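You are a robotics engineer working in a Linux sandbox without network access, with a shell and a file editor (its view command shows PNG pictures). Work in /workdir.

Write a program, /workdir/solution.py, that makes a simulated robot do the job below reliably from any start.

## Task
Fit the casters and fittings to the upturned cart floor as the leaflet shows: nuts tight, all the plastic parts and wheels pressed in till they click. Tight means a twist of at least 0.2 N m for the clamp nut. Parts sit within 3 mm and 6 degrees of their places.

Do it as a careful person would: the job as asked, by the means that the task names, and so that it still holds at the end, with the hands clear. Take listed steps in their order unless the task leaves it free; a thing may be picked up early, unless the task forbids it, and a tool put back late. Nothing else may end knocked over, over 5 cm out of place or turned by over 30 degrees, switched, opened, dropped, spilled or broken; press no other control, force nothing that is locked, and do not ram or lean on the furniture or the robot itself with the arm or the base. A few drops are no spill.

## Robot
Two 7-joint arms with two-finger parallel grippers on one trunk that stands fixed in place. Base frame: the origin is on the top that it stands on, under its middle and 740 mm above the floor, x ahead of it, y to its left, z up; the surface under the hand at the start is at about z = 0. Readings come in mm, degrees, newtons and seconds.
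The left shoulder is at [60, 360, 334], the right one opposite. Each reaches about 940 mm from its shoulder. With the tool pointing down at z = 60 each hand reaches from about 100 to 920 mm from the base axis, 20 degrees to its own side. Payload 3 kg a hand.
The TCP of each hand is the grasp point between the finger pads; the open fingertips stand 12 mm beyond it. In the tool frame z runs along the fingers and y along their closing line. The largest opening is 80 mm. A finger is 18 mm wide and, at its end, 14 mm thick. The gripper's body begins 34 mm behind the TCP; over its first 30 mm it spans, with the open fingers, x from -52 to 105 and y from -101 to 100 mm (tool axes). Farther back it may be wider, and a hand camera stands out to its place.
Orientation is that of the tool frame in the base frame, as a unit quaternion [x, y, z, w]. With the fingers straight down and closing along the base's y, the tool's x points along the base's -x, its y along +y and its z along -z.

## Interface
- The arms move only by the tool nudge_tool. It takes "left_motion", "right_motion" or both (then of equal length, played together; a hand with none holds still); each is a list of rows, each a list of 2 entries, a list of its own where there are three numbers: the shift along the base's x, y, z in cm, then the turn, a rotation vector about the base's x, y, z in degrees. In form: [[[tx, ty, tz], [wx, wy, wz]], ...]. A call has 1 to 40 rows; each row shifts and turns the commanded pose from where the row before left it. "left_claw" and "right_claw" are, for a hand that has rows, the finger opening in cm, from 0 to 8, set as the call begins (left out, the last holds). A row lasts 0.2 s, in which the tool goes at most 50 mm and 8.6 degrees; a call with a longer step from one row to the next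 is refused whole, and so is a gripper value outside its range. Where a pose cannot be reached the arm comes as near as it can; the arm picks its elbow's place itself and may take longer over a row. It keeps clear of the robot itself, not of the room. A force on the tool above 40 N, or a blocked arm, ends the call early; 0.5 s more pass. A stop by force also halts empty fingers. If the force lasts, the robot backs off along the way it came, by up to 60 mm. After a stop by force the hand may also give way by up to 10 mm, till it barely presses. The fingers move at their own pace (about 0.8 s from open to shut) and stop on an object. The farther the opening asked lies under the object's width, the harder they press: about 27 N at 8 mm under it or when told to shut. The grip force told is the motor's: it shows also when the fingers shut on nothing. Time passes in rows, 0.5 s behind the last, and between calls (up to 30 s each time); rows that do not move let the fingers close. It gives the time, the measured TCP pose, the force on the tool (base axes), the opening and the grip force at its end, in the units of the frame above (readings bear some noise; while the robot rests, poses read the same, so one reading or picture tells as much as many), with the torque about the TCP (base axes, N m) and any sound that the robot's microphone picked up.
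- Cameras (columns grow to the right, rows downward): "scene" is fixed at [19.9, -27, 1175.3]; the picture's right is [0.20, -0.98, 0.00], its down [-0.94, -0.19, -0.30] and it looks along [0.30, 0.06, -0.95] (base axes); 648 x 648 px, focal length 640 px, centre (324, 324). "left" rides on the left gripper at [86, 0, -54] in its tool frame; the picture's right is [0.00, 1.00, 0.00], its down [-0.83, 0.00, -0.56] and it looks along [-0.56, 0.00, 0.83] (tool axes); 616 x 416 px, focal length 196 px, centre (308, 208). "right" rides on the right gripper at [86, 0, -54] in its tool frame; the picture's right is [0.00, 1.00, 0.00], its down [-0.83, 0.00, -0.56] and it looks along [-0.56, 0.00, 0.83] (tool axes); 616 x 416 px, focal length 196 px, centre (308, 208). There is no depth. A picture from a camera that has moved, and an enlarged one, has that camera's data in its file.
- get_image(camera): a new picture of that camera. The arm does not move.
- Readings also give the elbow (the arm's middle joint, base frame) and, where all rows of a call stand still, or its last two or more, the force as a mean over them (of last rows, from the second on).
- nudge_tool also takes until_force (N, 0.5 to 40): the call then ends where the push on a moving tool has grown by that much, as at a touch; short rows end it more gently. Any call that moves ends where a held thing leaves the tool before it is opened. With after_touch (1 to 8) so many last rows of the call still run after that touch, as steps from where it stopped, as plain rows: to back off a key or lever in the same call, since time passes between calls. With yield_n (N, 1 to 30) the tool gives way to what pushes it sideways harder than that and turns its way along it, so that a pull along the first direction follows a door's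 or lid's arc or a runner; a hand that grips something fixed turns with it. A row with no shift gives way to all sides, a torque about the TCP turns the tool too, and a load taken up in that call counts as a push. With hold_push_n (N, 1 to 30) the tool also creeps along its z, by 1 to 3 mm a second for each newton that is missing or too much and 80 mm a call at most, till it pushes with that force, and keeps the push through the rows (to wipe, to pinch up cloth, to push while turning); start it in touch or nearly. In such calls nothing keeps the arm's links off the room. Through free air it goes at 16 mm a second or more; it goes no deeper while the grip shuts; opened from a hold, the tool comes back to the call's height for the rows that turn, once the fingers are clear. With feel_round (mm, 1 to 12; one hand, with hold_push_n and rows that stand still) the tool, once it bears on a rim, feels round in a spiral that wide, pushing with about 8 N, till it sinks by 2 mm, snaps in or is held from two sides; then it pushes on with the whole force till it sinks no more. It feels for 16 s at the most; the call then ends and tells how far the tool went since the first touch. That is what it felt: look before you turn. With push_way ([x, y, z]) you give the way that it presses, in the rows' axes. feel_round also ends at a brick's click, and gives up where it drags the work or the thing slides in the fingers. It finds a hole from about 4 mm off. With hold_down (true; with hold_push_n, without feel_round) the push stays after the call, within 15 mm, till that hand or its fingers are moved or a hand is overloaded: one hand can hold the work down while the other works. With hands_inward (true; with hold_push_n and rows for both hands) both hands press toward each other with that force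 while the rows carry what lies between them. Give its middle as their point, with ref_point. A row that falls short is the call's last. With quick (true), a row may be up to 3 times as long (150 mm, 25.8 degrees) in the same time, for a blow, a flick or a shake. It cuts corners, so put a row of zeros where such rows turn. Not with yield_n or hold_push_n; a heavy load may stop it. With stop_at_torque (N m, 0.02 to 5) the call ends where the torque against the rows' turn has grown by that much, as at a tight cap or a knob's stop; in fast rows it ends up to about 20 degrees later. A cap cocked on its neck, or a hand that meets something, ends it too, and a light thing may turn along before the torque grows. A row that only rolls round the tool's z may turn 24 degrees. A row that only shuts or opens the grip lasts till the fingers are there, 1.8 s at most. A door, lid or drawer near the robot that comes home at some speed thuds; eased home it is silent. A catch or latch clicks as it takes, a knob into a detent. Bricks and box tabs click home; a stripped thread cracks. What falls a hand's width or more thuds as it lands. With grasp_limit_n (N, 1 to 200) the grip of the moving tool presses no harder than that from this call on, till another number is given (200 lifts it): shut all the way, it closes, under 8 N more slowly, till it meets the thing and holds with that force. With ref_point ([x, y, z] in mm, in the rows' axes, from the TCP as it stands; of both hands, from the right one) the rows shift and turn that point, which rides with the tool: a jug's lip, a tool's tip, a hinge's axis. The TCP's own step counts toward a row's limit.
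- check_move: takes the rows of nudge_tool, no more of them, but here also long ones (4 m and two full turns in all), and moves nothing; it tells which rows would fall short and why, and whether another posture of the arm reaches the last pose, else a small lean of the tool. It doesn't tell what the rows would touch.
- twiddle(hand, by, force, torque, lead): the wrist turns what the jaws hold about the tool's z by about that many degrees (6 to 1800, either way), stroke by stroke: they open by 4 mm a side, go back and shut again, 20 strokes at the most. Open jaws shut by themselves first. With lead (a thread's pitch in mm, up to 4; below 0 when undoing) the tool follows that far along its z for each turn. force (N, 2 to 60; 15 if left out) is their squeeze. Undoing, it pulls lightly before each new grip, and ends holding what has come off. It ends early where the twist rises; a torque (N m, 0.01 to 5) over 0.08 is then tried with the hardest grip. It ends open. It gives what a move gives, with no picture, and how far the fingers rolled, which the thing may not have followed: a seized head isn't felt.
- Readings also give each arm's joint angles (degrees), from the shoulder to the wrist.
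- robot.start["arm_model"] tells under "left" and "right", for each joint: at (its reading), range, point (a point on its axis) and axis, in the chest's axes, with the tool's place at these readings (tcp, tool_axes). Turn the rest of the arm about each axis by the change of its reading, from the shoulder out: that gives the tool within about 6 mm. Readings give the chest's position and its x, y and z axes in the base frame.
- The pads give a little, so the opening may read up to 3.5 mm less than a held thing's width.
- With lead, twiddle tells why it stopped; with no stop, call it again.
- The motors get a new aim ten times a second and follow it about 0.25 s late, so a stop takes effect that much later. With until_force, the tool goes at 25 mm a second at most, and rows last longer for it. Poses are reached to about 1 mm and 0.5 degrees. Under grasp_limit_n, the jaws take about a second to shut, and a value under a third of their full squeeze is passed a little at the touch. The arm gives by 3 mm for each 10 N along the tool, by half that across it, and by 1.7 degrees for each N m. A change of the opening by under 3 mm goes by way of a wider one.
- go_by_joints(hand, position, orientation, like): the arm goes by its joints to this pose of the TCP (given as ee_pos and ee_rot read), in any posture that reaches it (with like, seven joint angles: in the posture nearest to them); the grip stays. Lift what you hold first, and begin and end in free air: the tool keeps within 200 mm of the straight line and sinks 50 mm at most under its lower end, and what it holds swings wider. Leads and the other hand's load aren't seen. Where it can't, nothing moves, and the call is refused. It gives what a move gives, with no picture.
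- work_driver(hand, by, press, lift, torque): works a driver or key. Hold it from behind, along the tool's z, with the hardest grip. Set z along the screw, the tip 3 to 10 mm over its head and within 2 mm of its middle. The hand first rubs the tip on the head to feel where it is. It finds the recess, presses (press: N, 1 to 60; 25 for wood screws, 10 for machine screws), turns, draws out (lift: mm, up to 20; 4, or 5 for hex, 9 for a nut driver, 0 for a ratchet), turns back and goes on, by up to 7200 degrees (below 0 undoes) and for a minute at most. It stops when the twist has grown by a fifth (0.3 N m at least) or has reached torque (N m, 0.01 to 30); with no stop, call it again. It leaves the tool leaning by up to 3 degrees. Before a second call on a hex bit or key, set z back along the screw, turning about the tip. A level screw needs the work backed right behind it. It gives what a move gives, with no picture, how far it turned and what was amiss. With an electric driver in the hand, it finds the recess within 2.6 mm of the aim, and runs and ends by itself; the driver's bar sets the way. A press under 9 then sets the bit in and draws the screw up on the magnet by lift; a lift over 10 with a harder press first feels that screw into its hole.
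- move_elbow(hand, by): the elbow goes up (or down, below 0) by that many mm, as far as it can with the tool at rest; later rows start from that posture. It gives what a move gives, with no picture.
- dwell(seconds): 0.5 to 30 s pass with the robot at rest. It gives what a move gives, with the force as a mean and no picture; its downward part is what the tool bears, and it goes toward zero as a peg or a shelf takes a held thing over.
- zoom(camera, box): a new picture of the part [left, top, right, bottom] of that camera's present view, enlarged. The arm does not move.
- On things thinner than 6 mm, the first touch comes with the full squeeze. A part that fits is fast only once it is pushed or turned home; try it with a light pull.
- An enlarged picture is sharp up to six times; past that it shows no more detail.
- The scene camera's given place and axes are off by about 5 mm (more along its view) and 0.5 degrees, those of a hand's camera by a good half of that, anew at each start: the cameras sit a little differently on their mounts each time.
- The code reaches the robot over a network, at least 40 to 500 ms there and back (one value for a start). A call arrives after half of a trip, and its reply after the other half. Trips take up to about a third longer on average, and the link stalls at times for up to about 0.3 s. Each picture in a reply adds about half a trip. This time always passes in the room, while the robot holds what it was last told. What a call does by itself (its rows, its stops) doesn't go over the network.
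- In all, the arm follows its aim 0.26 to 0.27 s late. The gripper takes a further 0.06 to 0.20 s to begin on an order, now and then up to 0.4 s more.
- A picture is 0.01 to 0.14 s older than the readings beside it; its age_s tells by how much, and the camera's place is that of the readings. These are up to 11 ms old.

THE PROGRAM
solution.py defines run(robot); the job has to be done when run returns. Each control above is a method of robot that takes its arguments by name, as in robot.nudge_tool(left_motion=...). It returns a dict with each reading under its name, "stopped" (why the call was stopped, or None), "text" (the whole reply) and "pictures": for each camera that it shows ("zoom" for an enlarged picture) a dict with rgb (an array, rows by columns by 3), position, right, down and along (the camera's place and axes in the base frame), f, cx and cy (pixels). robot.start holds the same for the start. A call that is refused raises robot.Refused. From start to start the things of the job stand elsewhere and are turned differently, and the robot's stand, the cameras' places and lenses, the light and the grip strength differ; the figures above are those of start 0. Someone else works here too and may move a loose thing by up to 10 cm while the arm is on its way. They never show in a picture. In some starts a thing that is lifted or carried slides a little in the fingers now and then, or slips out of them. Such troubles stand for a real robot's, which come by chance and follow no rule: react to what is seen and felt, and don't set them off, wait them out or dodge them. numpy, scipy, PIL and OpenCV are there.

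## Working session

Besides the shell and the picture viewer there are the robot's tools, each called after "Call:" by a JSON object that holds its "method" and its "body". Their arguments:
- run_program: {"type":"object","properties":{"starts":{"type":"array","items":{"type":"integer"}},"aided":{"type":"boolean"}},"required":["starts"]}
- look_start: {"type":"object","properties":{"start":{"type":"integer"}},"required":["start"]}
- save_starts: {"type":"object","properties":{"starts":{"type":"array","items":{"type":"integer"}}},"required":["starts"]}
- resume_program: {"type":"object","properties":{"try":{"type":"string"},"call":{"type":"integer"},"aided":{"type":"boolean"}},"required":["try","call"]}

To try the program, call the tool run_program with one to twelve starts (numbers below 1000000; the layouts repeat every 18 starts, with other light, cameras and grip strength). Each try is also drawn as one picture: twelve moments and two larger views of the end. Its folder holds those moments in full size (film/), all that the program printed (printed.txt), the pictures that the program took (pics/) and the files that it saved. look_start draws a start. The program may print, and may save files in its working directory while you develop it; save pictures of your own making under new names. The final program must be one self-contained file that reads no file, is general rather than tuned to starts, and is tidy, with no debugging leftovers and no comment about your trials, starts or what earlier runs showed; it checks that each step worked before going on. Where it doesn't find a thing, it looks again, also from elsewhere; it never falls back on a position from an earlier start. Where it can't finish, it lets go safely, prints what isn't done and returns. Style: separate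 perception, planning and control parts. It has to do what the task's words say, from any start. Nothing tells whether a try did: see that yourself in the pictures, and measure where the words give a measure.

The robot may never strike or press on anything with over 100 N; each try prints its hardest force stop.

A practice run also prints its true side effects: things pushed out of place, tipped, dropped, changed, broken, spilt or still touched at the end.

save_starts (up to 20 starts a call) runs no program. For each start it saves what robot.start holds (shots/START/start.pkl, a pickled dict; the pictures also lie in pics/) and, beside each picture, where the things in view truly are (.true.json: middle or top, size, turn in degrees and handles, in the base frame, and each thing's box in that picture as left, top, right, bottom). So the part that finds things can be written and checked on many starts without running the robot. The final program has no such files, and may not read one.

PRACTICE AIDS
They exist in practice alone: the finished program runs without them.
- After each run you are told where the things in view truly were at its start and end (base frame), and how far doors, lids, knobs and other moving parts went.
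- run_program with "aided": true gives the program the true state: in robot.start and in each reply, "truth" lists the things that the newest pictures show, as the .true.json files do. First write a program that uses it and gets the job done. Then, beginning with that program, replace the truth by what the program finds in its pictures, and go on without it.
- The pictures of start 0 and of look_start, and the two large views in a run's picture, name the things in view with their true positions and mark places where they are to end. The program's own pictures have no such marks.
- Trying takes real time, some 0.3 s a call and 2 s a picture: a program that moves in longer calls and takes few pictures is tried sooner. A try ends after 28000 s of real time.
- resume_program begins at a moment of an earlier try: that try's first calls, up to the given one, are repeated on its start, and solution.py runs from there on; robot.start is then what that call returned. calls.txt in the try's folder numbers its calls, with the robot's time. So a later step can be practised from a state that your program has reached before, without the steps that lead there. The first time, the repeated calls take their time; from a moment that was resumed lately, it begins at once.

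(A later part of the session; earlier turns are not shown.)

```bash
cd /workdir; cat src/00_geometry.py src/10_models.py
```

```text
"""Fits the casters and fittings to the upturned cart floor, in the order of the leaflet.

Sections: geometry and models, perception, planning, control, the job.
Lengths are in mm, angles in degrees; a pose is a 4 x 4 matrix, in the base frame unless said otherwise.
"""
import contextlib
import itertools
import re
from dataclasses import dataclass, field
from functools import cached_property, lru_cache

import cv2
import numpy as np
from scipy import ndimage
from scipy.spatial import ConvexHull
from scipy.spatial.transform import Rotation

# ======================================================================================================
# Geometry
# ======================================================================================================

HANDS = ("left", "right")
UP = np.array([0.0, 0.0, 1.0])
inv = np.linalg.inv
norm = np.linalg.norm


class Trouble(Exception):
    """A step didn't go as planned."""


def shift(x=0.0, y=0.0, z=0.0):
    pose = np.eye(4)
    pose[:3, 3] = x, y, z
    return pose


def turn(x=0.0, y=0.0, z=0.0):
    """The rotation by the rotation vector (x, y, z)."""
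    pose = np.eye(4)
    pose[:3, :3] = cv2.Rodrigues(np.radians([float(x), float(y), float(z)]))[0]
    return pose


def frame(axes, origin):
    """The pose with the given x, y and z axes."""
    pose = shift(*origin)
    pose[:3, :3] = np.transpose(axes)
    return pose


def rotation_of(pose):
    """The rotation vector of a pose."""
    return Rotation.from_matrix(pose[..., :3, :3]).as_rotvec(degrees=True)


def apply(pose, points):
    """The points carried by a pose, or by each of an array of poses."""
    return np.asarray(points, float) @ pose[..., :3, :3].swapaxes(-1, -2) + (
        pose[:3, 3] if pose.ndim == 2 else pose[..., None, :3, 3])


def moved(pose, step, about=None):
    """The pose shifted by step[:3] and turned by step[3:], along and about the outer axes."""
    about = pose[:3, 3] if about is None else about
    return shift(*(about + step[:3])) @ turn(*step[3:6]) @ shift(*-about) @ pose


def step_between(start, end):
    return np.r_[end[:3, 3] - start[:3, 3], rotation_of(end @ inv(start))]


def unit(vectors):
    return vectors / np.maximum(norm(vectors, axis=-1, keepdims=True), 1e-12)


def heading(vector):
    return np.degrees(np.arctan2(vector[1], vector[0]))


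def angle_between(a, b):
    return np.degrees(np.arccos(np.clip(unit(a) @ unit(b), -1, 1)))


def tool_pose(point, yaw=0.0, pitch=0.0):
    """Fingers down. At yaw 0 the camera is on the robot's side; a pitch above 0 raises the camera."""
    return shift(*point) @ turn(z=yaw) @ turn(y=180 + pitch)


def hull(points):
    """The triangles of a convex solid, wound outward."""
    solid = ConvexHull(np.asarray(points, float))
    triangles = solid.points[solid.simplices]
    normals = np.cross(triangles[:, 1] - triangles[:, 0], triangles[:, 2] - triangles[:, 0])
    inward = np.sum(normals * solid.equations[:, :3], axis=1) < 0
    triangles[inward] = triangles[inward][:, ::-1]
    return triangles


def box(xs, ys, zs, bevel=0.0):
    middle = np.mean([xs, ys, zs], axis=1)
    return hull([corner - bevel * np.sign(corner - middle) * (1 - keep)
                 for corner in np.array(list(itertools.product(xs, ys, zs)), float) for keep in np.eye(3)])


def skin(loops):
    """The triangles between successive closed loops of points."""
    a, d = np.asarray(loops[:-1], float), np.asarray(loops[1:], float)
    b, c = np.roll(a, -1, axis=1), np.roll(d, -1, axis=1)
    triangles = np.concatenate([np.stack([a, b, c], axis=2), np.stack([a, c, d], axis=2)]).reshape(-1, 3, 3)
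    return triangles[norm(np.cross(triangles[:, 1] - triangles[:, 0], triangles[:, 2] - triangles[:, 0]), axis=1) > 1e-9]


def circle(radius, z, x=0.0, y=0.0, sides=24):
    angles = np.arange(sides) * 2 * np.pi / sides
    return np.c_[x + radius * np.cos(angles), y + radius * np.sin(angles), np.full(sides, z)]


def disc(radius, step, heights=(0.0,)):
    """The points of a grid that lie within a radius of the z axis."""
    grid = np.arange(-radius, radius + 0.1, step)
    return np.array([(x, y, z) for x in grid for y in grid for z in heights if np.hypot(x, y) <= radius + 0.1])


def rectangle(xs, ys, z):
    return np.array([[xs[0], ys[0], z], [xs[1], ys[0], z], [xs[1], ys[1], z], [xs[0], ys[1], z]], float)


def lathe(profile, x=0.0, y=0.0, sides=24):
    """The solid of revolution of (radius, z) pairs that run outward, upward and back in."""
    return skin([circle(radius, z, x, y, sides) for radius, z in profile])


def extrusion(outline, xs):
    """The prism along x over a counter-clockwise outline of (y, z) pairs."""
    loops = [np.array([(x, y, z) for y, z in outline], float) for x in xs]
    left, ears = list(range(len(outline))), []
    while len(left) > 2:
        for ear in zip(np.roll(left, 1), left, np.roll(left, -1)):
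            corners = loops[0][list(ear)]
            sides = np.cross(np.roll(corners, -1, axis=0) - corners, loops[0][left][:, None] - corners)[..., 0]
            if np.all(sides > -1e-9, axis=1).sum() == 3 and sides[left.index(ear[2]), 0] > 1e-9:
                ears.append(ear)
                left.remove(ear[1])
                break
    return np.concatenate([skin(loops), loops[0][np.array(ears)[:, ::-1]], loops[1][np.array(ears)]])


class Shape:
    """A triangle mesh with points sampled along its edges and along the lines (marks) drawn on it."""

    def __init__(self, *solids, marks=(), spacing=1.5, most=200, creases=True):
        self.triangles = np.concatenate(solids)
        self.corners = np.unique(self.triangles.reshape(-1, 3).round(4), axis=0)
        self.middle = (self.corners.min(axis=0) + self.corners.max(axis=0)) / 2
        self.radius = norm(self.corners - self.middle, axis=1).max()
        self.skin = surface(self.triangles, max(3.0, self.radius / 8))
        edges = [(*edge, creases and edge[2] @ edge[3] < 0.62) for solid in solids for edge in self._edges(solid)]
        for loop in marks:
            normal = unit(np.cross(loop[1] - loop[0], loop[2] - loop[1]))
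            edges += [(a, b, normal, normal, True) for a, b in zip(loop, np.roll(loop, -1, axis=0))]
        rows = []
        for a, b, first, second, sharp in edges:
            count = np.clip(round(norm(b - a) / spacing), 1, most)
            rows += [np.r_[a + (b - a) * (i + 0.5) / count, unit(b - a), first, second, sharp] for i in range(count)]
        self.points, self.tangents, self.first, self.second, sharp = np.split(np.array(rows), [3, 6, 9, 12], axis=1)
        self.sharp = sharp[:, 0] > 0

    @staticmethod
    def _edges(solid):
        normals = {}
        for triangle in solid:
            normal = unit(np.cross(triangle[1] - triangle[0], triangle[2] - triangle[0]))
            for ends in itertools.combinations(sorted(map(tuple, triangle.round(4) + 0.0)), 2):
                normals.setdefault(ends, []).append(normal)
        return [(np.array(a), np.array(b), *pair)
                for (a, b), pair in normals.items() if len(pair) == 2 and pair[0] @ pair[1] < 0.9995]


def surface(triangles, spacing):
    """Points all over the triangles."""
    points = []
    for a, b, c in triangles:
        count = int(np.ceil(max(norm(b - a), norm(c - a), norm(c - b)) / spacing * 1.5))
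        i, j = np.triu_indices(count + 1)
        points.append(a + np.outer(i / count, b - a) + np.outer(1 - j / count, c - a))
    points = np.concatenate([triangles.reshape(-1, 3)] + points)
    return points[np.unique(np.round(points / spacing), axis=0, return_index=True)[1]]


def buried(points, triangles):
    """Which of the points lie inside the solid: above them, more faces look up than down."""
    corners = triangles[None] - points[:, None, None]
    ahead = np.roll(corners, -1, axis=2)
    areas = corners[..., 0] * ahead[..., 1] - corners[..., 1] * ahead[..., 0]
    facing = np.all(areas > 0, axis=2) * 1 - np.all(areas < 0, axis=2)
    return np.sum(facing * (facing * np.sum(areas * np.roll(corners[..., 2], 1, axis=2), axis=2) > 0), axis=1) > 0

# ======================================================================================================
# Models of the hand, the work and the parts. A part's frame has z up as the part is fitted.
# ======================================================================================================

ROUND = tuple(range(0, 360, 15))
FINGER_TIP, PAD_HALF_WIDTH, PAD_ROOT = 12.4, 8.7, -5.1
FINGER = np.concatenate([
    hull([(side * x, y, z) for side in (-1, 1) for y in (0, 14.2)
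          for x, z in ((PAD_HALF_WIDTH, PAD_ROOT), (PAD_HALF_WIDTH, 10.2), (6.5, FINGER_TIP))]),
    hull([(side * x, y, z) for side in (-1, 1)
          for x, y, z in ((9, 8, -5), (9, 15, -5), (10.5, 14, -25), (10.5, 26, -25), (10.5, 14, -34), (10.5, 26, -34))])])
FINGER_STRIPE = np.array([(PAD_HALF_WIDTH + 0.1, y, z) for y, z in ((9.2, -5.8), (14.3, -5.8), (14.3, 9.6), (9.2, 9.6))])
STRIPE_MARKS = [Shape(loop[None, :3], marks=[loop], spacing=0.4) for loop in (FINGER_STRIPE, FINGER_STRIPE[::-1] * [1, -1, 1])]
WRIST = (0, 0, -207)
PALM = box((-22, 22), (-101, 101), (-100, -34))
HAND_BODY = np.concatenate([
    PALM, box((-52, 0), (-18, 18), (-100, -45.6)), lathe([(48, -260), (48, -100)], sides=12),
    hull([(x, y, z) for y in (-14, 14) for x, z in ((95.5, -47.5), (109, -68), (91, -100), (22, -100), (22, -70), (76, -60))])])

FLOOR_TOP, FLOOR_UNDERSIDE, RIM_TOP, STUD_TOP = 17.0, 14.0, 27.0, 37.0
FLOOR_XS, FLOOR_YS, HOLE_RADIUS, DOOR_LINE = (-137.1, 110.3), (-140.0, 140.0), 45.7, -118.1
STUDS = [(x, y) for x in (75.0, -75.0) for y in (55.0, -55.0)]
SLOTS = [(DOOR_LINE, y) for y in (36.0, -36.0)]
PIVOT_HOLES = [(DOOR_LINE, y) for y in (120.0, -120.0)]
RAIL_SHEET, FORK_SHEET, FORK_HOLE, FORK_PRONGS, AXLE_HEIGHT = 2.0, 2.5, -31.0, 24.0, 31.5


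def floor_plate():
    corners = rectangle(FLOOR_XS, FLOOR_YS, FLOOR_TOP)
    border = np.concatenate([np.linspace(a, b, 12, endpoint=False) for a, b in zip(corners, np.roll(corners, -1, axis=0))])
    hole = np.roll(circle(HOLE_RADIUS, FLOOR_TOP, sides=48), -30, axis=0)
    return skin([border, hole, hole - 0.8 * UP, hole * [1.2, 1.2, 1] - 0.8 * UP])


LABEL = (-124.5, -111.7), (60.6, 105.5)
STUD_SOLIDS = [lathe([(3.15, FLOOR_TOP), (3.15, STUD_TOP - 1.6), (1.6, STUD_TOP), (0, STUD_TOP)], x, y, 16) for x, y in STUDS]
FLOOR_MARKS = ([rectangle((x - 3.3, x + 3.3), (y - 11.4, y + 11.4), FLOOR_TOP - 0.3) for x, y in SLOTS]
               + [circle(4.8, FLOOR_TOP - 0.3, x, y) for x, y in PIVOT_HOLES]
               + [rectangle(*LABEL, FLOOR_TOP + 0.1)])
FLOOR_FACE = Shape(floor_plate(), *STUD_SOLIDS, marks=FLOOR_MARKS, creases=False)
FLOOR_RIM = skin([rectangle(np.add(FLOOR_XS, (inset, -inset)), np.add(FLOOR_YS, (inset, -inset)), z)
                  for inset, z in ((0, FLOOR_TOP - 2), (0, RIM_TOP), (2, RIM_TOP), (2, FLOOR_TOP))])


@dataclass
class Hold:
    """A way to pinch a part: across axis, with the pads somewhere on the patch (points of the middle plane)."""
    patch: np.ndarray
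    axis: np.ndarray
    width: float
    cost: float = 0.0

    @property
    def rough(self):
        """Whether it only does for moving the part about, not for fitting it."""
        return self.cost >= 20


def holds_across(yaws, width, along, heights, across=0.0, cost=0.0):
    """Holds that close along the part's y turned by each yaw; the patch spans along and heights."""
    patch = np.array([(x, across, z) for x in np.arange(along[0], along[1] + 0.1, 1.5)
                      for z in np.arange(heights[0], heights[1] + 0.1)])
    return [Hold(apply(turn(z=yaw), patch), turn(z=yaw)[:3, 1], width, cost) for yaw in yaws]


def hold_by_ends(length, radius):
    """A hold along the z of a part, good for moving it while it lies on its side."""
    return [Hold(np.concatenate([circle(radius * share, length / 2, sides=12) for share in (0.3, 0.6, 1)]), UP, length, 20)]


@dataclass(eq=False)
class Kind:
    name: str
    shape: Shape
    colours: tuple
    count: int = 1
    yaws: tuple = (0, 180)                           # the turns about z that leave it alike
    tilts: tuple = ((0, 0, 0),)                      # the ways in which it can lie; it is fitted in the first
    holds: list = field(default_factory=list)
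    balance: tuple = (0.0, 0.0, 0.0)                 # the centre of mass
    reversible: bool = False                         # alike when turned over
    trim: tuple = ()                                 # colours that small pieces of it may have
    details: list = field(default_factory=list)      # shapes of the holes that the main shape leaves out
    raised: float = 0.0                              # the height of its lowest point at rest

    def __post_init__(self):
        self.likes = np.array([turn(z=yaw) @ turn(x=flip) for yaw in self.yaws for flip in (0, 180)[:1 + self.reversible]])
        self.rests = [self.grounded(turn(*tilt), self.raised) for tilt in self.tilts]

    def grounded(self, pose, height=0.0):
        """The pose shifted so that the part's middle is over the origin and its lowest point at a height."""
        x, y, _ = apply(pose, self.shape.middle)
        return shift(-x, -y, height - apply(pose, self.shape.corners)[:, 2].min()) @ pose

    def period(self, rest):
        """The least turn about the vertical after which it looks the same."""
        return next(yaw for yaw in (15, 180, 360)
                    if np.abs(rest @ self.likes - turn(z=yaw) @ rest)[:, :3, :3].max(axis=(1, 2)).min() < 0.01)

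    def nearest(self, pose, reference):
        """Of the poses that put the part alike, the one that is turned least from a reference."""
        alike = pose @ self.likes
        pose = alike[np.sum(alike[:, :3, :3] * reference[:3, :3], axis=(1, 2)).argmax()]
        return pose @ turn(z=rotation_of(inv(pose) @ reference)[2]) if self.yaws == ROUND else pose

    def gap(self, pose, other):
        """How far apart two poses put the part, at the most."""
        return norm(apply(self.nearest(pose, other) - other, self.shape.corners), axis=1).max()

    def tilts_from_rest(self, pose):
        """The angle between a pose and each way of lying."""
        return np.degrees(np.arccos([min(1, ((pose @ self.likes)[:, 2, :3] @ rest[2, :3]).max()) for rest in self.rests]))

    def lie(self, pose):
        """The index of the way of lying that is nearest to a pose."""
        return int(self.tilts_from_rest(pose).argmin())

    def tumbles(self, step):
        """Poses on the ground in all the tilts that it may come to have, about a step apart at its corners."""
        corners, poses = self.shape.corners - self.shape.middle, []
        left = Rotation.random(3000, 0).as_matrix()
        left = np.r_[np.array(self.rests)[:, :3, :3], left[np.ptp(left[:, 2] @ corners.T, axis=1) < 110]]
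        while len(left):
            poses.append(self.grounded(frame(left[0].T, (0, 0, 0))))
            for up in (poses[-1] @ self.likes)[:, 2, :3]:
                left = left[np.abs((left[:, 2] - up) @ corners.T).max(axis=1) > step]
        return poses


@dataclass(eq=False)
class Thing:
    kind: Kind
    pose: np.ndarray
    fitted: bool = False

    @property
    def middle(self):
        return apply(self.pose, self.kind.shape.middle)

    @property
    def triangles(self):
        return apply(self.pose, self.kind.shape.triangles)

    @property
    def bottom(self):
        return apply(self.pose, self.kind.shape.corners)[:, 2].min()

    @property
    def askew(self):
        """Whether it lies in a way in which it can't rest on level ground."""
        return self.kind.tilts_from_rest(self.pose).min() > 7

    def overlaps(self, other):
        """Whether a good share of the smaller of two things lies inside the larger."""
        small, large = sorted((self, other), key=lambda thing: thing.kind.shape.radius)
        if norm(small.middle - large.middle) > small.kind.shape.radius + large.kind.shape.radius:
            return False
        points = small.kind.shape.skin
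        return buried(apply(small.pose, points[::1 + len(points) // 150]) + 1.5 * UP, large.triangles).mean() > 0.22


def over_plate(floor, points, margin=0.0):
    """Which of the points lie straight over or under the plate of the floor, by a margin."""
    x, y, _ = apply(inv(floor), points).T
    return ((np.hypot(x, y) > HOLE_RADIUS + margin) & (x > FLOOR_XS[0] + margin) & (x < FLOOR_XS[1] - margin)
            & (np.abs(y) < FLOOR_YS[1] - margin))


def pierces(thing, floor):
    """Whether a thing would go through the plate of the floor."""
    points = apply(thing.pose, thing.kind.shape.skin)
    to_holes = norm(apply(inv(floor), points)[:, None, :2] - (SLOTS + PIVOT_HOLES), axis=2).min(axis=1)
    heights = points[over_plate(floor, points, 6) & (to_holes > 14), 2]
    return np.any(heights < FLOOR_UNDERSIDE - 1) and np.any(heights > FLOOR_TOP + 0.5)


def fork_shape():
    half = [(18, FORK_SHEET), (13, 39.8), (6.4, 39.8), (4.3, 36.5), (4.3, 27.5)]
    outline = [(FORK_PRONGS + y, z) for y, z in half + [(-y, z) for y, z in half[::-1]]]
    return Shape(box((-17, 17), (-45, 45), (0, FORK_SHEET)), extrusion(outline, (-15, -12)), extrusion(outline, (12, 15)),
                 marks=[circle(3.75, FORK_SHEET + 0.02, 0, FORK_HOLE)], spacing=1.0)


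def wheel_shape():
    half = [(0, 16.8), (4, 16.8), (4, 10.7), (17.1, 10.7), (17.1, 10.4), (22.4, 10.4), (24.9, 8)]
    return Shape(lathe([(radius, -z) for radius, z in half] + half[::-1], sides=32), spacing=1.0)


RING = Kind("ring", Shape(lathe([(41, 0), (44.8, 0), (44.8, 8), (50.8, 8), (50.8, 11), (44.8, 11), (44.8, 28), (41, 28),
                                 (41, 0)], sides=48)),
            ("pale",), 1, ROUND, ((0, 0, 0), (180, 0, 0)), holds_across(ROUND, 4, (-6, 6), (13, 28), 43), (0, 0, 13))
CATCH = Kind("door catch", Shape(box((-18.9, 18.9), (-7.8, 7.8), (10, 24.7), 0.55), box((-10.9, 10.9), (-2.75, 2.75), (3, 10)),
                                 box((-9.3, 9.3), (-1.7, 1.7), (0, 3)), box((-14, 14), (-8.2, 8.2), (13.3, 21)), spacing=0.7),
             ("brown",), 2, (0, 180), ((0, 0, 0), (0, 48, 0), (90, 0, 0), (0, 90, 0), (180, 0, 0)),
             holds_across([0], 16, (-12, 12), (11, 24)) + holds_across([90], 38, (-6, 6), (11, 24)) + hold_by_ends(25, 4),
             (0, 0, 16), trim=("pale",))
BUSH = Kind("pivot bush", Shape(lathe([(0, 0), (3.7, 0), (4.6, 2), (4.6, 10), (8.2, 10), (9, 10.8), (9, 22.8), (8, 23.8), (0, 23.8)]),
                                marks=[circle(3, 23.85)], spacing=0.7),
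            ("pale",), 2, ROUND, ((0, 0, 0), (64, 0, 0), (90, 0, 0), (180, 0, 0)),
            holds_across(ROUND[:12], 18, (0, 0), (11, 23)) + hold_by_ends(24, 3.5), (0, 0, 15))
RAIL = Kind("axle rail", Shape(extrusion([(-20, 0), (20, 0), (20, 13.8), (18, 13.8), (18, RAIL_SHEET), (-18, RAIL_SHEET),
                                          (-18, 13.8), (-20, 13.8)], (-134, 134)),
                               marks=[circle(3.6, RAIL_SHEET + 0.02, x, sides=36) for x in (-55, 55)], spacing=1.2, most=45),
            ("pale",), 2, (0, 180), ((0, 0, 0),),
            [hold for x in (0, -25, 25, -40, 40) for hold in holds_across([0], 40, (x - 9, x + 9), (1, 13))
             + holds_across([0, 180], 2, (x - 9, x + 9), (3, 13), 19, cost=10)], (0, 0, 4),
            details=[Shape(lathe([(7, RAIL_SHEET), (3.6, RAIL_SHEET), (3.6, 0), (7, 0)], x, sides=60)) for x in (-55, 55)])
FORK = Kind("caster fork", fork_shape(), ("pale",), 4, (0,), ((0, 0, 0), (0, 87, 0), (0, -87, 0), (-147, 0, 0), (180, 0, 0)),
            holds_across([90], 30, (11, 32), (12, 34))
            + [hold for x in (-15, 12) for hold in holds_across([0], 33, (x, x + 3), (16, 34), FORK_PRONGS, cost=25)], (0, 11, 10))
NUT = Kind("clamp nut", Shape(lathe([(3.4, 0), (8, 0), (8, 10), (12.9, 10), (12.9, 21.4), (12.6, 21.7), (3.4, 21.7), (3.4, 0)]),
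                              spacing=0.7),
           ("yellow",), 4, ROUND, ((0, 0, 0), (64, 0, 0), (90, 0, 0), (180, 0, 0)),
           holds_across(ROUND[:12], 26, (0, 0), (10, 22)) + hold_by_ends(22, 6), (0, 0, 13))
WHEEL = Kind("wheel", wheel_shape(), ("black", "red"), 4, ROUND, ((90, 0, 0), (19, 0, 0), (0, 0, 0)),
             [Hold(np.concatenate([circle(radius, 0, sides=60) for radius in range(10, 23, 2)]), UP, 21)]
             + holds_across(ROUND[:12], 50, (0, 0), (-8, 8), cost=15), reversible=True)
PARTS = (RAIL, RING, FORK, WHEEL, NUT, CATCH, BUSH)

FLOOR = Kind("cart floor", Shape(FLOOR_FACE.triangles, FLOOR_RIM, marks=FLOOR_MARKS, spacing=3, creases=False), ("black",),
             yaws=(0,), raised=FLOOR_TOP - 2)
BATTENS = Kind("battens", Shape(*[box((-163, 137), (y - 15, y + 15), (0, FLOOR_UNDERSIDE)) for y in (-85, 85)], spacing=4),
               ("wood", "pale"))
STUDS_AND_LABEL = Kind("studs and label", Shape(*STUD_SOLIDS, box(*LABEL, (FLOOR_TOP - 1, FLOOR_TOP))), ("pale",))
FLOOR_PIECES = (FLOOR, BATTENS, STUDS_AND_LABEL)
LEAFLET = Kind("leaflet", Shape(skin([rectangle((z * 0.525, 188 - z * 0.19), (-210, 210), z) for z in np.linspace(0, 262, 27)]),
                                hull(np.r_[rectangle((1, 187), (-209, 209), 0), rectangle((0, 188), (-210, 210), 0.1)]),
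                                spacing=5), ("pale", "black", "yellow", "brown", "red", "wood"), yaws=(0,))
CARTON = Kind("carton", Shape(box((-80, 80), (-110, 110), (0, 110)), spacing=4), ("wood", "brown", "yellow"))
BLOCK = Kind("block", Shape(box((-66.2, 66.2), (-50.1, 50.1), (0, 16)), spacing=2), ("wood",))
STRIPS = Kind("strips", Shape(*[box((x - 4.2, x + 4.2), (-131.6, 131.6), (0, 8)) for x in (-23, 23)], spacing=2),
              ("wood", "pale"))
ARM_FOOT = Kind("arm foot", Shape(lathe([(0, 0), (72, 0), (72, 140), (60, 150), (60, 300), (0, 300)]),
                                  hull([(x, side * y, z) for side in (-1, 1) for z in (0, 20) for x, y in ((25, 75), (-20, 97), (-150, 60))]),
                                  spacing=10), ("pale", "black"))
POST_FOOT = Kind("post", Shape(lathe([(0, 0), (47, 0), (47, 15), (12, 15), (12, 300), (0, 300)]), spacing=10), ("pale", "black"))


FORK_SEATS = [shift(x, y, FLOOR_TOP + RAIL_SHEET) @ turn(z=0 if y > 0 else 180) @ shift(y=-FORK_HOLE) for x, y in STUDS]
SEATS = {                                            # in the floor's frame, in the order of the leaflet
    RING: [shift(z=FLOOR_TOP - 8)],
    CATCH: [shift(x, y, FLOOR_TOP - 10) @ turn(z=90) for x, y in SLOTS],
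    BUSH: [shift(x, y, FLOOR_TOP - 10) for x, y in PIVOT_HOLES],
    RAIL: [shift(x, 0, FLOOR_TOP) @ turn(z=90) for x, _ in STUDS[::2]],
    FORK: FORK_SEATS,
    NUT: [shift(x, y, FLOOR_TOP + RAIL_SHEET + FORK_SHEET) for x, y in STUDS],
    WHEEL: [seat @ shift(0, FORK_PRONGS, AXLE_HEIGHT) @ turn(y=90) for seat in FORK_SEATS]}
```

```bash
cd /workdir; cat src/30_planning.py
```

```text
# ======================================================================================================
# Planning
# ======================================================================================================

FINGER_POINTS, BODY_POINTS = surface(FINGER, 3.5), surface(HAND_BODY, 12)
PITCHES = (0, 10, -10, 20, -20, 30, -30, 40, -35, 50, 60, 70)
TALLEST_PART = 50.0
FITS = ((6.0, 4, 0), (3.5, 2, 5), (2.0, 1, 16))      # the play of each finger, the margin round it, the cost


def finger_points(opening, shut_to=None):
    """Points on both fingers, also where they sweep as they shut."""
    points = FINGER_POINTS + [0, opening / 2, 0]
    if shut_to is not None:
        points = np.r_[points, FINGER_POINTS[FINGER_POINTS[:, 1] < 1] + [0, shut_to / 2, 0]]
    return np.r_[points, points * [1, -1, 1]]


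def between(start, end, shift_step, turn_step):
    """Evenly spaced poses after start, up to end."""
    step = step_between(start, end)
    count = max(1, int(np.ceil(max(norm(step[:3]) / shift_step, norm(step[3:]) / turn_step))))
    return [moved(start, step * (number + 1) / count) for number in range(count)]


def traced(poses, shift_step, turn_step):
    return np.array([poses[0]] + [pose for start, end in zip(poses, poses[1:]) for pose in between(start, end, shift_step, turn_step)])


def thinned(poses):
    """As few of the poses as rows of full length allow."""
    steps = np.array([step_between(start, end) for start, end in zip(poses, poses[1:])])
    stride = max(1, int(1 / max(norm(steps[:, :3], axis=1).max() / 45, norm(steps[:, 3:], axis=1).max() / 8, 1e-3)))
    return poses[:0:-stride][::-1]


class Room:
    """A map of heights. What is clear of it can also come and go straight from above."""
    CORNER, SIZE = (-150, -950), (1100, 1900)

    def __init__(self, solids):
        triangles = np.concatenate(solids)
        heights = np.zeros(self.SIZE, np.float32)
        corners = ((triangles[..., :2] - self.CORNER)[..., ::-1] * 8).round().astype(np.int32)
        tops = triangles[..., 2].max(axis=1)
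        for index in np.argsort(tops):
            cv2.fillConvexPoly(heights, corners[index], float(tops[index]), shift=3)
        self._maps = {0: heights}

    def heights(self, points, margin):
        """The highest thing within a margin of each point."""
        if margin not in self._maps:
            square = round(0.41 * margin)
            self._maps[margin] = cv2.dilate(cv2.dilate(self._maps[0], np.ones((2 * square + 1,) * 2)),
                                            cv2.getStructuringElement(cv2.MORPH_CROSS, (3, 3)), iterations=margin - square)
        rows, columns = ((points[..., axis] + (0.5 - self.CORNER[axis])).astype(np.int32) for axis in (0, 1))
        return self._maps[margin].take(rows * self.SIZE[1] + columns, mode="clip")

    def clear(self, poses, points, margin, headroom):
        """Which of the poses keep all the points, given in the pose's frame, clear."""
        free = np.ones(len(poses), bool)
        poses, points = poses[:, :3].astype(np.float32), np.c_[points, np.ones(len(points))].astype(np.float32)
        for sample in (points[::32], points[::6], points):
            left = np.flatnonzero(free)
            for index in np.array_split(left, 1 + len(left) * len(sample) // 50000):
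                world = (poses[index] @ sample.T).swapaxes(1, 2)
                free[index] = np.all(world[..., 2] > self.heights(world, margin) + headroom, axis=1)
        return free


ROBOT_ROOM = Room([lathe([(radius, 1500), (0, 1500)], x, y) for x, y, radius in ((60, 360, 103.5), (60, -360, 103.5), (0, 0, 35.5))])


class Arm:
    """The kinematics of one arm. A posture is a row of seven joint angles."""
    EASY = np.array([0.0, 10.0, 0.0, 118.0, 0.0, 52.0, 0.0])

    def __init__(self, start, hand):
        model = start["arm_model"][hand]
        chest = frame(start["chest axes"], start["chest position"])
        self.at, (self.low, self.high) = np.array(model["at"]), np.array(model["range"], float).T
        self.axes, self.pivots = np.array(model["axis"]) @ chest[:3, :3].T, apply(chest, model["point"])
        self.tool = chest @ frame(model["tool_axes"], model["tcp"])
        self.twists = np.zeros((7, 4, 4))
        self.twists[:, :3, :3] = np.cross(np.eye(3), self.axes[:, None])
        self.twists[:, :3, 3] = np.cross(self.pivots, self.axes)

    def forward(self, postures):
        """The tool's pose, the joints' axes and the joints' pivots for each posture."""
        angles = np.radians(postures - self.at).T[..., None, None]
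        twists = self.twists[:, None]
        links = np.stack(list(itertools.accumulate(np.eye(4) + np.sin(angles) * twists + (1 - np.cos(angles)) * twists @ twists,
                                                   np.matmul)), axis=1)
        lines = links[..., :3, :3] @ np.stack([self.axes, self.pivots], axis=2)
        return links[:, -1] @ self.tool, lines[..., 0], lines[..., 1] + links[..., :3, 3]

    def solve(self, poses, seeds=None):
        """Postures with the elbow up that reach the poses, and the room (degrees) that each has to the nearest limit."""
        if seeds is None:
            seeds = np.tile(self.EASY, (len(poses), 1))
            bearing = heading((poses[:, :3, 3] - 200 * poses[:, :3, 2] - self.pivots[0]).T)
            seeds[:, 0] = bearing * np.sign(self.axes[0, 2])
            seeds[:, 6] = (heading(poses[:, :3, 1].T) - 90 - bearing) * np.sign(self.axes[6, 2])
        postures, middle = np.array(seeds, float), (self.low + self.high) / 2
        for _ in range(20):
            postures[:, :6] = np.clip(postures[:, :6], self.low[:6], self.high[:6])
            tools, axes, pivots = self.forward(postures)
            miss = np.c_[(poses - tools)[:, :3, 3] / 300, np.cross(tools[:, :3, :3], poses[:, :3, :3], axis=1).sum(axis=2) / 2][..., None]
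            jacobian = np.concatenate([np.cross(axes, tools[:, None, :3, 3] - pivots) / 300, axes], axis=2).swapaxes(1, 2)
            drift = np.radians(middle - postures)[..., None] * np.array([0, 0, 0.3, 0, 0.05, 0, 0])[:, None]
            step = drift + jacobian.swapaxes(1, 2) @ np.linalg.solve(jacobian @ jacobian.swapaxes(1, 2) + 1e-3 * np.eye(6),
                                                                     miss - jacobian @ drift)
            postures += np.degrees(step[..., 0] / np.maximum(1, np.abs(step).max(axis=1) / 0.35))
        postures[:, 6] = (postures[:, 6] - middle[6] + 180) % 360 + middle[6] - 180
        slack = np.minimum(postures - self.low, self.high - postures).min(axis=1)
        return postures, np.where(norm(miss[..., 0], axis=1) < 0.01, slack, -1)

    def clear(self, room, postures):
        """Which of the postures keep the forearm and the wrist clear."""
        tools, _, pivots = self.forward(postures)
        points = np.concatenate([np.linspace(pivots[:, 3], pivots[:, 5], 5, axis=1), apply(tools, [WRIST])], axis=1)
        return np.all(points[..., 2] > room.heights(points, 75) + 70, axis=1)


def grips_on(thing, holds):
    """The tool poses that take a thing by the holds, and what each costs for being shallow or off balance."""
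    poses, costs = [np.zeros((0, 4, 4))], [np.zeros(0)]
    balance = apply(thing.pose, thing.kind.balance)
    for hold, side in itertools.product(holds, (1, -1)):
        axis = side * thing.pose[:3, :3] @ hold.axis
        if abs(axis[2]) > 0.25:
            continue
        patch, down = apply(thing.pose, hold.patch), unit(axis * axis[2] - UP)
        for pitch in PITCHES:
            tool = frame([np.cross(axis, down), axis, down], patch.mean(axis=0)) @ turn(y=pitch)
            local = apply(inv(tool), patch)
            sideways = np.arange(-5, 6) * 4.0
            offsets = np.array([(x, 0, local[:, 2].min() + depth - FINGER_TIP) for depth in np.arange(3, 22, 1.5)
                                for x in sideways[np.abs(sideways) < np.abs(local[:, 0]).max() + 4.5]])
            x, _, z = np.moveaxis(local - offsets[:, None], -1, 0)
            touched = (np.abs(x) < PAD_HALF_WIDTH - 1) & (z > PAD_ROOT) & (z < FINGER_TIP - 0.4)
            count = np.maximum(touched.sum(axis=1), 1)
            contact = touched @ patch / count[:, None]
            good = count >= 0.24 * count.max()
            cost = (hold.cost + 5 * (count.max() / count - 1) + 0.5 * np.abs((touched * x).sum(axis=1) / count)
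                    + 0.25 * norm((contact - balance)[:, :2], axis=1) + 0.02 * np.abs(offsets[:, 0]))
            tools = np.tile(tool, (len(offsets), 1, 1))
            tools[:, :3, 3] = apply(tool, offsets)
            poses.append(tools[good])
            costs.append(cost[good])
    return np.concatenate(poses), np.concatenate(costs)


def pinches_on(thing):
    """(width, tool poses, costs) of grips across the whole of a part, in whatever way it lies."""
    balance, grips = apply(thing.pose, thing.kind.balance), {}
    points = apply(thing.pose, surface(thing.kind.shape.triangles, 1.5))
    points = points[norm(points - balance, axis=1) < 70]
    for yaw, pitch in itertools.product(range(0, 360, 10), (0, 20, -20, 40)):
        tool = tool_pose(balance, yaw, pitch)
        local = apply(inv(tool), points)
        for x, depth in itertools.product((0, -6, 6, -12, 12, -24, 24, -36, 36), (5, 8, 11, 14, 17)):
            around = local[np.abs(local[:, 0] - x) < PAD_HALF_WIDTH + 1]
            slab = around[np.abs(around[:, 0] - x) < PAD_HALF_WIDTH - 1]
            if len(slab) < 20:
                continue
            tip = slab[:, 2].min() + depth
            pinched = slab[slab[:, 2] < tip]
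            low, high = pinched[:, 1].min(), pinched[:, 1].max()
            one, other = pinched[pinched[:, 1] < low + 0.8][:, ::2], pinched[pinched[:, 1] > high - 0.8][:, ::2]
            offset = np.maximum(np.maximum(one.min(axis=0) - other.max(axis=0), other.min(axis=0) - one.max(axis=0)), 0)
            skew = np.degrees(np.arctan2(norm(offset), high - low))
            flare = np.ptp(around[around[:, 2] < tip + 2, 1]) - (high - low)
            if skew < 35 and flare < 3 and 1 < high - low < 68:
                pose = tool @ shift(x, (low + high) / 2, tip - FINGER_TIP)
                cost = 0.6 * skew + 5 * flare + 60 / depth + 0.25 * norm((apply(pose, (0, 0, 8)) - balance)[:2])
                grips.setdefault(2 * np.ceil((high - low) / 2), []).append((pose, cost))
    return [(width, *map(np.array, zip(*found))) for width, found in grips.items()]


def lean_of(poses):
    return np.degrees(np.arccos(np.clip(-poses[..., 2, 2], -1, 1)))


@dataclass
class Goal:
    """The poses at which a part may be let go, with what each costs."""
    poses: np.ndarray
    costs: np.ndarray
    lean: float = 75.0                               # the most that the hand may lean there
    exact: bool = False                              # rules out the rough holds
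    anyhow: bool = False                             # any grip will do, as it doesn't matter how the part comes to lie


@dataclass
class Transfer:
    """How a part is taken from where it lies to a target."""
    cost: float
    hand: str
    grip: np.ndarray                                 # the tool in the part's frame
    width: float
    play: float                                      # of each finger as the part is taken
    way_out: list                                    # where the part goes, in its own frame, before it can be lifted
    target: np.ndarray
    release_play: float
    anyhow: bool


class Planner:
    def __init__(self, start):
        self.arms = {hand: Arm(start, hand) for hand in HANDS}
        self.region = np.ones(PLAN.shape[:2], bool)
        self.surroundings = []
        self.shunned = []                            # (hand, pose) that turned out not to work
        self._postures, self._room = {}, (None, None)

    def set_table(self, region):
        """Takes note of the table, of the wall behind it and of the tables beside it, whose things are not looked at."""
        (_, right), (back, left) = PLAN[region].min(axis=0), PLAN[region].max(axis=0)
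        self.region = region
        self.surroundings = [box((back + 20, 940), (-940, 940), (0, 900)),
                             box((0, 940), (left + 50, 940), (0, 125)), box((0, 940), (-940, right - 50), (0, 125))]

    def room(self, things):
        key = [(thing.kind, thing.pose.tobytes()) for thing in things]
        if key != self._room[0]:
            self._room = key, Room(self.surroundings + [thing.triangles for thing in things])
        return self._room[1]

    def reach_cost(self, hand, room, poses):
        """What it costs the arm to reach each pose from above; infinite where it can't."""
        if not len(poses):
            return np.zeros(0)
        keys = np.c_[poses[:, :3, 1:3].reshape(-1, 6) * 20, poses[:, :3, 3] / 25].round().astype(int)
        arm, keys = self.arms[hand], [(hand, key.tobytes()) for key in keys]
        new = {key: pose for key, pose in zip(keys, poses) if key not in self._postures}
        if new:
            postures, slack = arm.solve(np.array(list(new.values())))
            slack = np.minimum(slack, arm.solve(shift(z=70) @ np.array(list(new.values())), postures)[1])
            self._postures.update(zip(new, np.c_[postures, slack]))
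        solved = np.array([self._postures[key] for key in keys])
        postures, slack = solved[:, :7], solved[:, 7]
        costs = np.where((slack > 4) & arm.clear(room, postures),
                         0.02 * np.maximum(30 - slack, 0) ** 2 + 0.02 * np.abs(postures[:, [0, 2, 4]]).sum(axis=1), np.inf)
        to_other_arm = norm(apply(poses, [WRIST])[:, 0, :2] - self.arms[HANDS[hand == "left"]].pivots[0, :2], axis=1)
        costs += np.where(to_other_arm > 220, 0.15 * np.maximum(350 - to_other_arm, 0), np.inf)
        for other in [pose for name, pose in self.shunned if name == hand]:
            costs[(norm(rotation_of(poses @ inv(other)), axis=1) < 18) & (norm((poses - other)[:, :2, 3], axis=1) < 40)] += 40
        return costs

    @staticmethod
    def body_clear(room, poses):
        free = room.clear(poses, BODY_POINTS, 7, 4)
        free[free] = ROBOT_ROOM.clear(poses[free], BODY_POINTS, 0, 0)
        return free

    def fit_cost(self, room, poses, width):
        """What it costs the hand to fit in at each pose, and the play that its fingers can have there."""
        costs, plays = np.full(len(poses), np.inf), np.zeros(len(poses))
        index = np.arange(len(poses))
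        for number, (play, margin, cost) in enumerate(FITS[::-1]):
            index = index[room.clear(poses[index], finger_points(width + 2 * play, width), margin, 0.7 + margin / 2)]
            if number == 0:
                index = index[self.body_clear(room, poses[index])]
            costs[index], plays[index] = cost + 0.15 * lean_of(poses[index]), play
        return costs, plays

    def ways_out(self, thing, others):
        """The ways (lists of poses) by which a part can come from under the floor; one empty way if it lies free."""
        floor = next(other for other in others if other.kind is FLOOR)
        plate, points = Room([floor.triangles]), surface(thing.kind.shape.triangles, 4)
        if thing.middle[2] > FLOOR_TOP + 5 or plate.clear(thing.pose[None], points, 1, -3)[0]:
            return [[]]
        below = Room([other.triangles for other in others if other.triangles[..., 2].min() < FLOOR_UNDERSIDE])
        world = apply(thing.pose, points)
        away = heading(thing.middle - world[plate.heights(world, 1) > 0].mean(axis=0))
        ways = [[shift(*apply(turn(z=away + angle), (length, 0, 0))) @ thing.pose]
                for length in (6, 12, 20, 30, 45, 60, 80, 110, 150) for angle in sorted(range(-180, 180, 15), key=abs)]
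        hole = floor.pose[:3, 3]
        for side in (1, -1) if norm((thing.middle - hole)[:2]) < HOLE_RADIUS else ():
            reach = thing.kind.shape.corners[:, 1].max()
            end = shift(*(hole - thing.middle)[:2]) @ thing.pose @ shift(y=-side * (reach + 8))
            way = [shift(z=angle / 30) @ end @ turn(x=side * angle) @ shift(y=side * reach) for angle in range(0, 41, 8)]
            ends = apply(way[-1], [(0, -reach, 1), (0, reach, 1)])
            ways.append(way + [shift(*(hole - ends.mean(axis=0))[:2]) @ way[-1]])

        def passes(way):
            world = apply(traced([thing.pose] + way, 4, 4), points)
            under = (world[..., 2] < FLOOR_UNDERSIDE + 0.5) | (world[..., 2] > plate.heights(world, 0) - 1)
            bumps = np.sum(~under | (world[..., 2] < below.heights(world, 1) - 2), axis=1)
            return bumps[-1] == 0 and bumps.max() <= bumps[0]
        ends_free = plate.clear(np.array([way[-1] for way in ways]), points, max(3, round(thing.kind.shape.radius / 14)), -3)
        return list(itertools.islice((way for way, free in zip(ways, ends_free) if free and passes(way)), 4)) or [[]]

    def transfer(self, thing, others, goal, favoured=None, limit=np.inf):
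        """The cheapest Transfer of a part to a goal, if there is one that costs less than the limit."""
        room, itself = self.room(others), Room([thing.triangles])
        ways, best = self.ways_out(thing, others), None
        holds = [hold for hold in thing.kind.holds if not (hold.rough and goal.exact)]
        grips = [(width, *grips_on(thing, [hold for hold in holds if hold.width == width]))
                 for width in sorted({hold.width for hold in holds})]
        for width, picks, costs in grips + (pinches_on(thing) if goal.anyhow else []):
            least = costs + 0.15 * lean_of(picks)
            for chunk in np.array_split(np.argsort(least), 1 + len(costs) // 500):
                if not len(chunk) or least[chunk[0]] > limit - 3:
                    break
                chunk = chunk[itself.clear(picks[chunk], finger_points(width + 12, width + 7), 1, 1)
                              & itself.clear(picks[chunk], BODY_POINTS, 7, 3)]
                for plan in self._pair(thing, room, picks[chunk], costs[chunk], width, ways, goal):
                    plan.cost += 3 * (plan.hand != favoured)
                    if plan.cost < limit:
                        best, limit = plan, plan.cost
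        return best

    def _pair(self, thing, room, picks, costs, width, ways, goal):
        """For each hand, the best combination of one of the picks with one of the goal's poses."""
        fit, plays = self.fit_cost(room, picks, width)
        grips, way_numbers = inv(thing.pose) @ picks, np.full(len(picks), -1)
        for number, way in enumerate(ways):
            index = np.flatnonzero(np.isfinite(fit) & (way_numbers < 0))
            for pose in traced([thing.pose] + way, 6, 6)[1:]:
                tools = pose @ grips[index]
                index = index[room.clear(tools, finger_points(width), 2, 0.7) & self.body_clear(room, tools)]
            way_numbers[index] = number
        for hand in HANDS:
            index = np.flatnonzero(way_numbers >= 0)
            pick_costs = costs[index] + fit[index] + 2 * way_numbers[index] + self.reach_cost(hand, room, picks[index])
            index, pick_costs = index[np.isfinite(pick_costs)], pick_costs[np.isfinite(pick_costs)]
            places = (goal.poses @ grips[index, None]).reshape(-1, 4, 4)
            totals = (pick_costs[:, None] + goal.costs).ravel()
            usable = np.flatnonzero((lean_of(places) < goal.lean) & (np.abs(places[:, 2, 1]) < 0.3))
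            place_costs, release_plays = self.fit_cost(room, places[usable], width)
            place_costs[np.isfinite(place_costs)] += self.reach_cost(hand, room, places[usable][np.isfinite(place_costs)])
            if np.isfinite(place_costs).any():
                best = np.argmin(totals[usable] + place_costs)
                pick, target = index[usable[best] // len(goal.poses)], goal.poses[usable[best] % len(goal.poses)]
                yield Transfer(totals[usable[best]] + place_costs[best], hand, grips[pick], width, plays[pick],
                               [inv(thing.pose) @ pose for pose in ways[way_numbers[pick]]], target, release_plays[best], goal.anyhow)

    def resting_places(self, thing, others, rest, away_from=None):
        """Poses with the tilt of rest, on the roomiest parts of the table near a part."""
        room, kind = self.room(others), thing.kind
        spare = ndimage.distance_transform_edt(self.region & (room.heights(PLAN, 2) < 1)) * PLAN_STEP
        worth = (np.minimum(spare, 110) - 0.03 * norm(PLAN - thing.middle[:2], axis=2)
                 - 0.3 * np.maximum(np.abs(PLAN[..., 0] - 450) - 130, 0))
        if away_from is not None:
            worth[norm(PLAN - away_from[:2], axis=2) < 250] = -np.inf
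        poses = []
        for _ in range(6):
            spot = PLAN[np.unravel_index(worth.argmax(), worth.shape)]
            worth[norm(PLAN - spot, axis=2) < 70] = -np.inf
            poses += [shift(*spot) @ turn(z=yaw) @ kind.grounded(rest) for yaw in range(0, kind.period(rest), 45)]
        return np.array(poses)[room.clear(np.array(poses), kind.shape.skin, 15, -1)]

    @staticmethod
    def set_down(kind, places):
        """The goal of leaving a part at one of the places. On its side it may be let go aslant and drop flat."""
        poses, costs = [], []
        for number, place in enumerate(places):
            for yaw, slant in itertools.product((0, 15, -15), (0, 22, -22)) if kind.lie(place) else [(0, 0)]:
                pose = moved(place @ turn(x=slant), np.r_[0, 0, 0, 0, 0, yaw])
                pose[2, 3] -= apply(pose, kind.shape.corners)[:, 2].min()
                poses += list(pose @ kind.likes)
                costs += [0.3 * number + 0.3 * abs(slant)] * len(kind.likes)
        return Goal(np.reshape(poses, (-1, 4, 4)), np.array(costs))

    def next_move(self, thing, others, goal, favoured=None):
        """(Transfer, whether it ends at the goal). Where the direct way is poor or shut, it leads to a stopover."""
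        kind, goals = thing.kind, [goal]
        plan = self.transfer(thing, others, goal, favoured)
        if plan and plan.cost < 42:
            return plan, True
        limit, direct = plan.cost - 10 if plan else np.inf, plan
        for rest in kind.rests[:3:2] if kind.lie(thing.pose) else kind.rests[:1]:
            good = list(itertools.islice((place for place in self.resting_places(thing, others, rest) if any(
                self.transfer(Thing(kind, place), others, each, limit=min(limit, 42)) for each in goals)), 4))
            if good:
                goals.append(self.set_down(kind, good))
                plan = self.transfer(thing, others, goals[-1], favoured, limit + 10)
                if plan:
                    return plan, False
        return direct, True

    def dump(self, thing, others, away_from=None):
        """The goal of leaving a part on the table with the tilt that it has."""
        places = self.resting_places(thing, others, thing.pose, away_from)
        poses = (places[:, None] @ thing.kind.likes[::3] if thing.kind.period(thing.pose) == 15 else places).reshape(-1, 4, 4)
        return Goal(poses, np.linspace(0, 6, len(poses)), anyhow=True)

    def move_aside(self, thing, others, away_from=None, favoured=None):
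        """A Transfer that takes a part out of the way, or None."""
        for lie in [] if thing.askew else sorted({0, thing.kind.lie(thing.pose)}):
            places = self.resting_places(thing, others, thing.kind.rests[lie], away_from)
            plan = self.transfer(thing, others, self.set_down(thing.kind, places), favoured, 70)
            if plan:
                return plan
        return self.transfer(thing, others, self.dump(thing, others, away_from), favoured)

    def put_down(self, hand, thing, others, tool, width):
        """Tool poses at which a hand can leave the part that it holds on the table, the best first."""
        room, goal = self.room(others), self.dump(thing, others)
        tools = goal.poses @ inv(thing.pose) @ tool
        costs = goal.costs + self.fit_cost(room, shift(z=8) @ tools, width)[0] + self.reach_cost(hand, room, tools)
        return [tools[index] for index in np.argsort(costs)[:3] if np.isfinite(costs[index])]

    def blockers(self, thing, others, goal):
        """The loose parts that have to go before a part can be moved on."""
        def possible(gone):
            return self.next_move(thing, [other for other in others if other not in gone], goal)[0]
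        distances = {other: min(norm(other.middle - place) for place in (thing.middle, goal.poses[0, :3, 3]))
                     - other.kind.shape.radius for other in others if other.kind in PARTS and not other.fitted}
        gone = sorted((other for other in distances if distances[other] < 150), key=distances.get)
        if not possible(gone):
            return []
        for other in gone[::-1]:
            if possible([each for each in gone if each is not other]):
                gone.remove(other)
        return gone

    def fits(self, things, pose, width):
        """Whether there is just room for a hand that holds something of that width."""
        room = self.room(things)
        return room.clear(pose[None], finger_points(width + 2), 0, 0)[0] and room.clear(pose[None], BODY_POINTS, 3, 2)[0]

    def stance(self, things, poses, costs, opening, margin, favoured, hands=HANDS):
        """(hand, pose) for the cheapest of the poses that an empty hand can take."""
        room = self.room(things)
        free = room.clear(poses, finger_points(opening), margin, margin / 2) & self.body_clear(room, poses)
        totals = np.array([costs[free] + self.reach_cost(hand, room, poses[free]) + 5 * (hand != favoured) for hand in hands])
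        if not np.isfinite(totals).any():
            raise Trouble("there is no room for the hand")
        hand, best = np.unravel_index(totals.argmin(), totals.shape)
        return hands[hand], poses[free][best]

    def routes(self, hand, things, posture, start, goal, points):
        """Ways over everything from above start to above goal, the lowest first.

        They lie between the straight line and the arc that the tool makes when all the joints turn evenly.
        """
        arm, room = self.arms[hand], self.room(things)
        points, seeds = np.r_[points, BODY_POINTS], np.array([posture, arm.solve(goal[None])[0][0]])
        for level, straightness in itertools.product((0, 70, 85, 100, 115, 135, 170, 220, 280, 350, 420), (0.7, 0.3, 0)):
            ends = np.array([shift(z=max(level - pose[2, 3], 0)) @ pose for pose in (start, goal)])
            postures = np.linspace(*arm.solve(ends, seeds)[0], 25)
            poses = arm.forward(postures)[0]
            poses[:, :3, 3] += (np.linspace(*ends[:, :3, 3], 25) - poses[:, :3, 3]) * [straightness, straightness, 1]
            poses[[0, -1]] = ends
            high = norm(ends[0, :2, 3] - ends[1, :2, 3]) < 40 or apply(poses, points)[..., 2].min() > TALLEST_PART + 5
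            if high and room.clear(poses, points, 12, 10).all():
                postures, slack = arm.solve(poses, postures)
                if slack[1:].min() > 0 and arm.clear(room, postures).all():
                    yield poses
```

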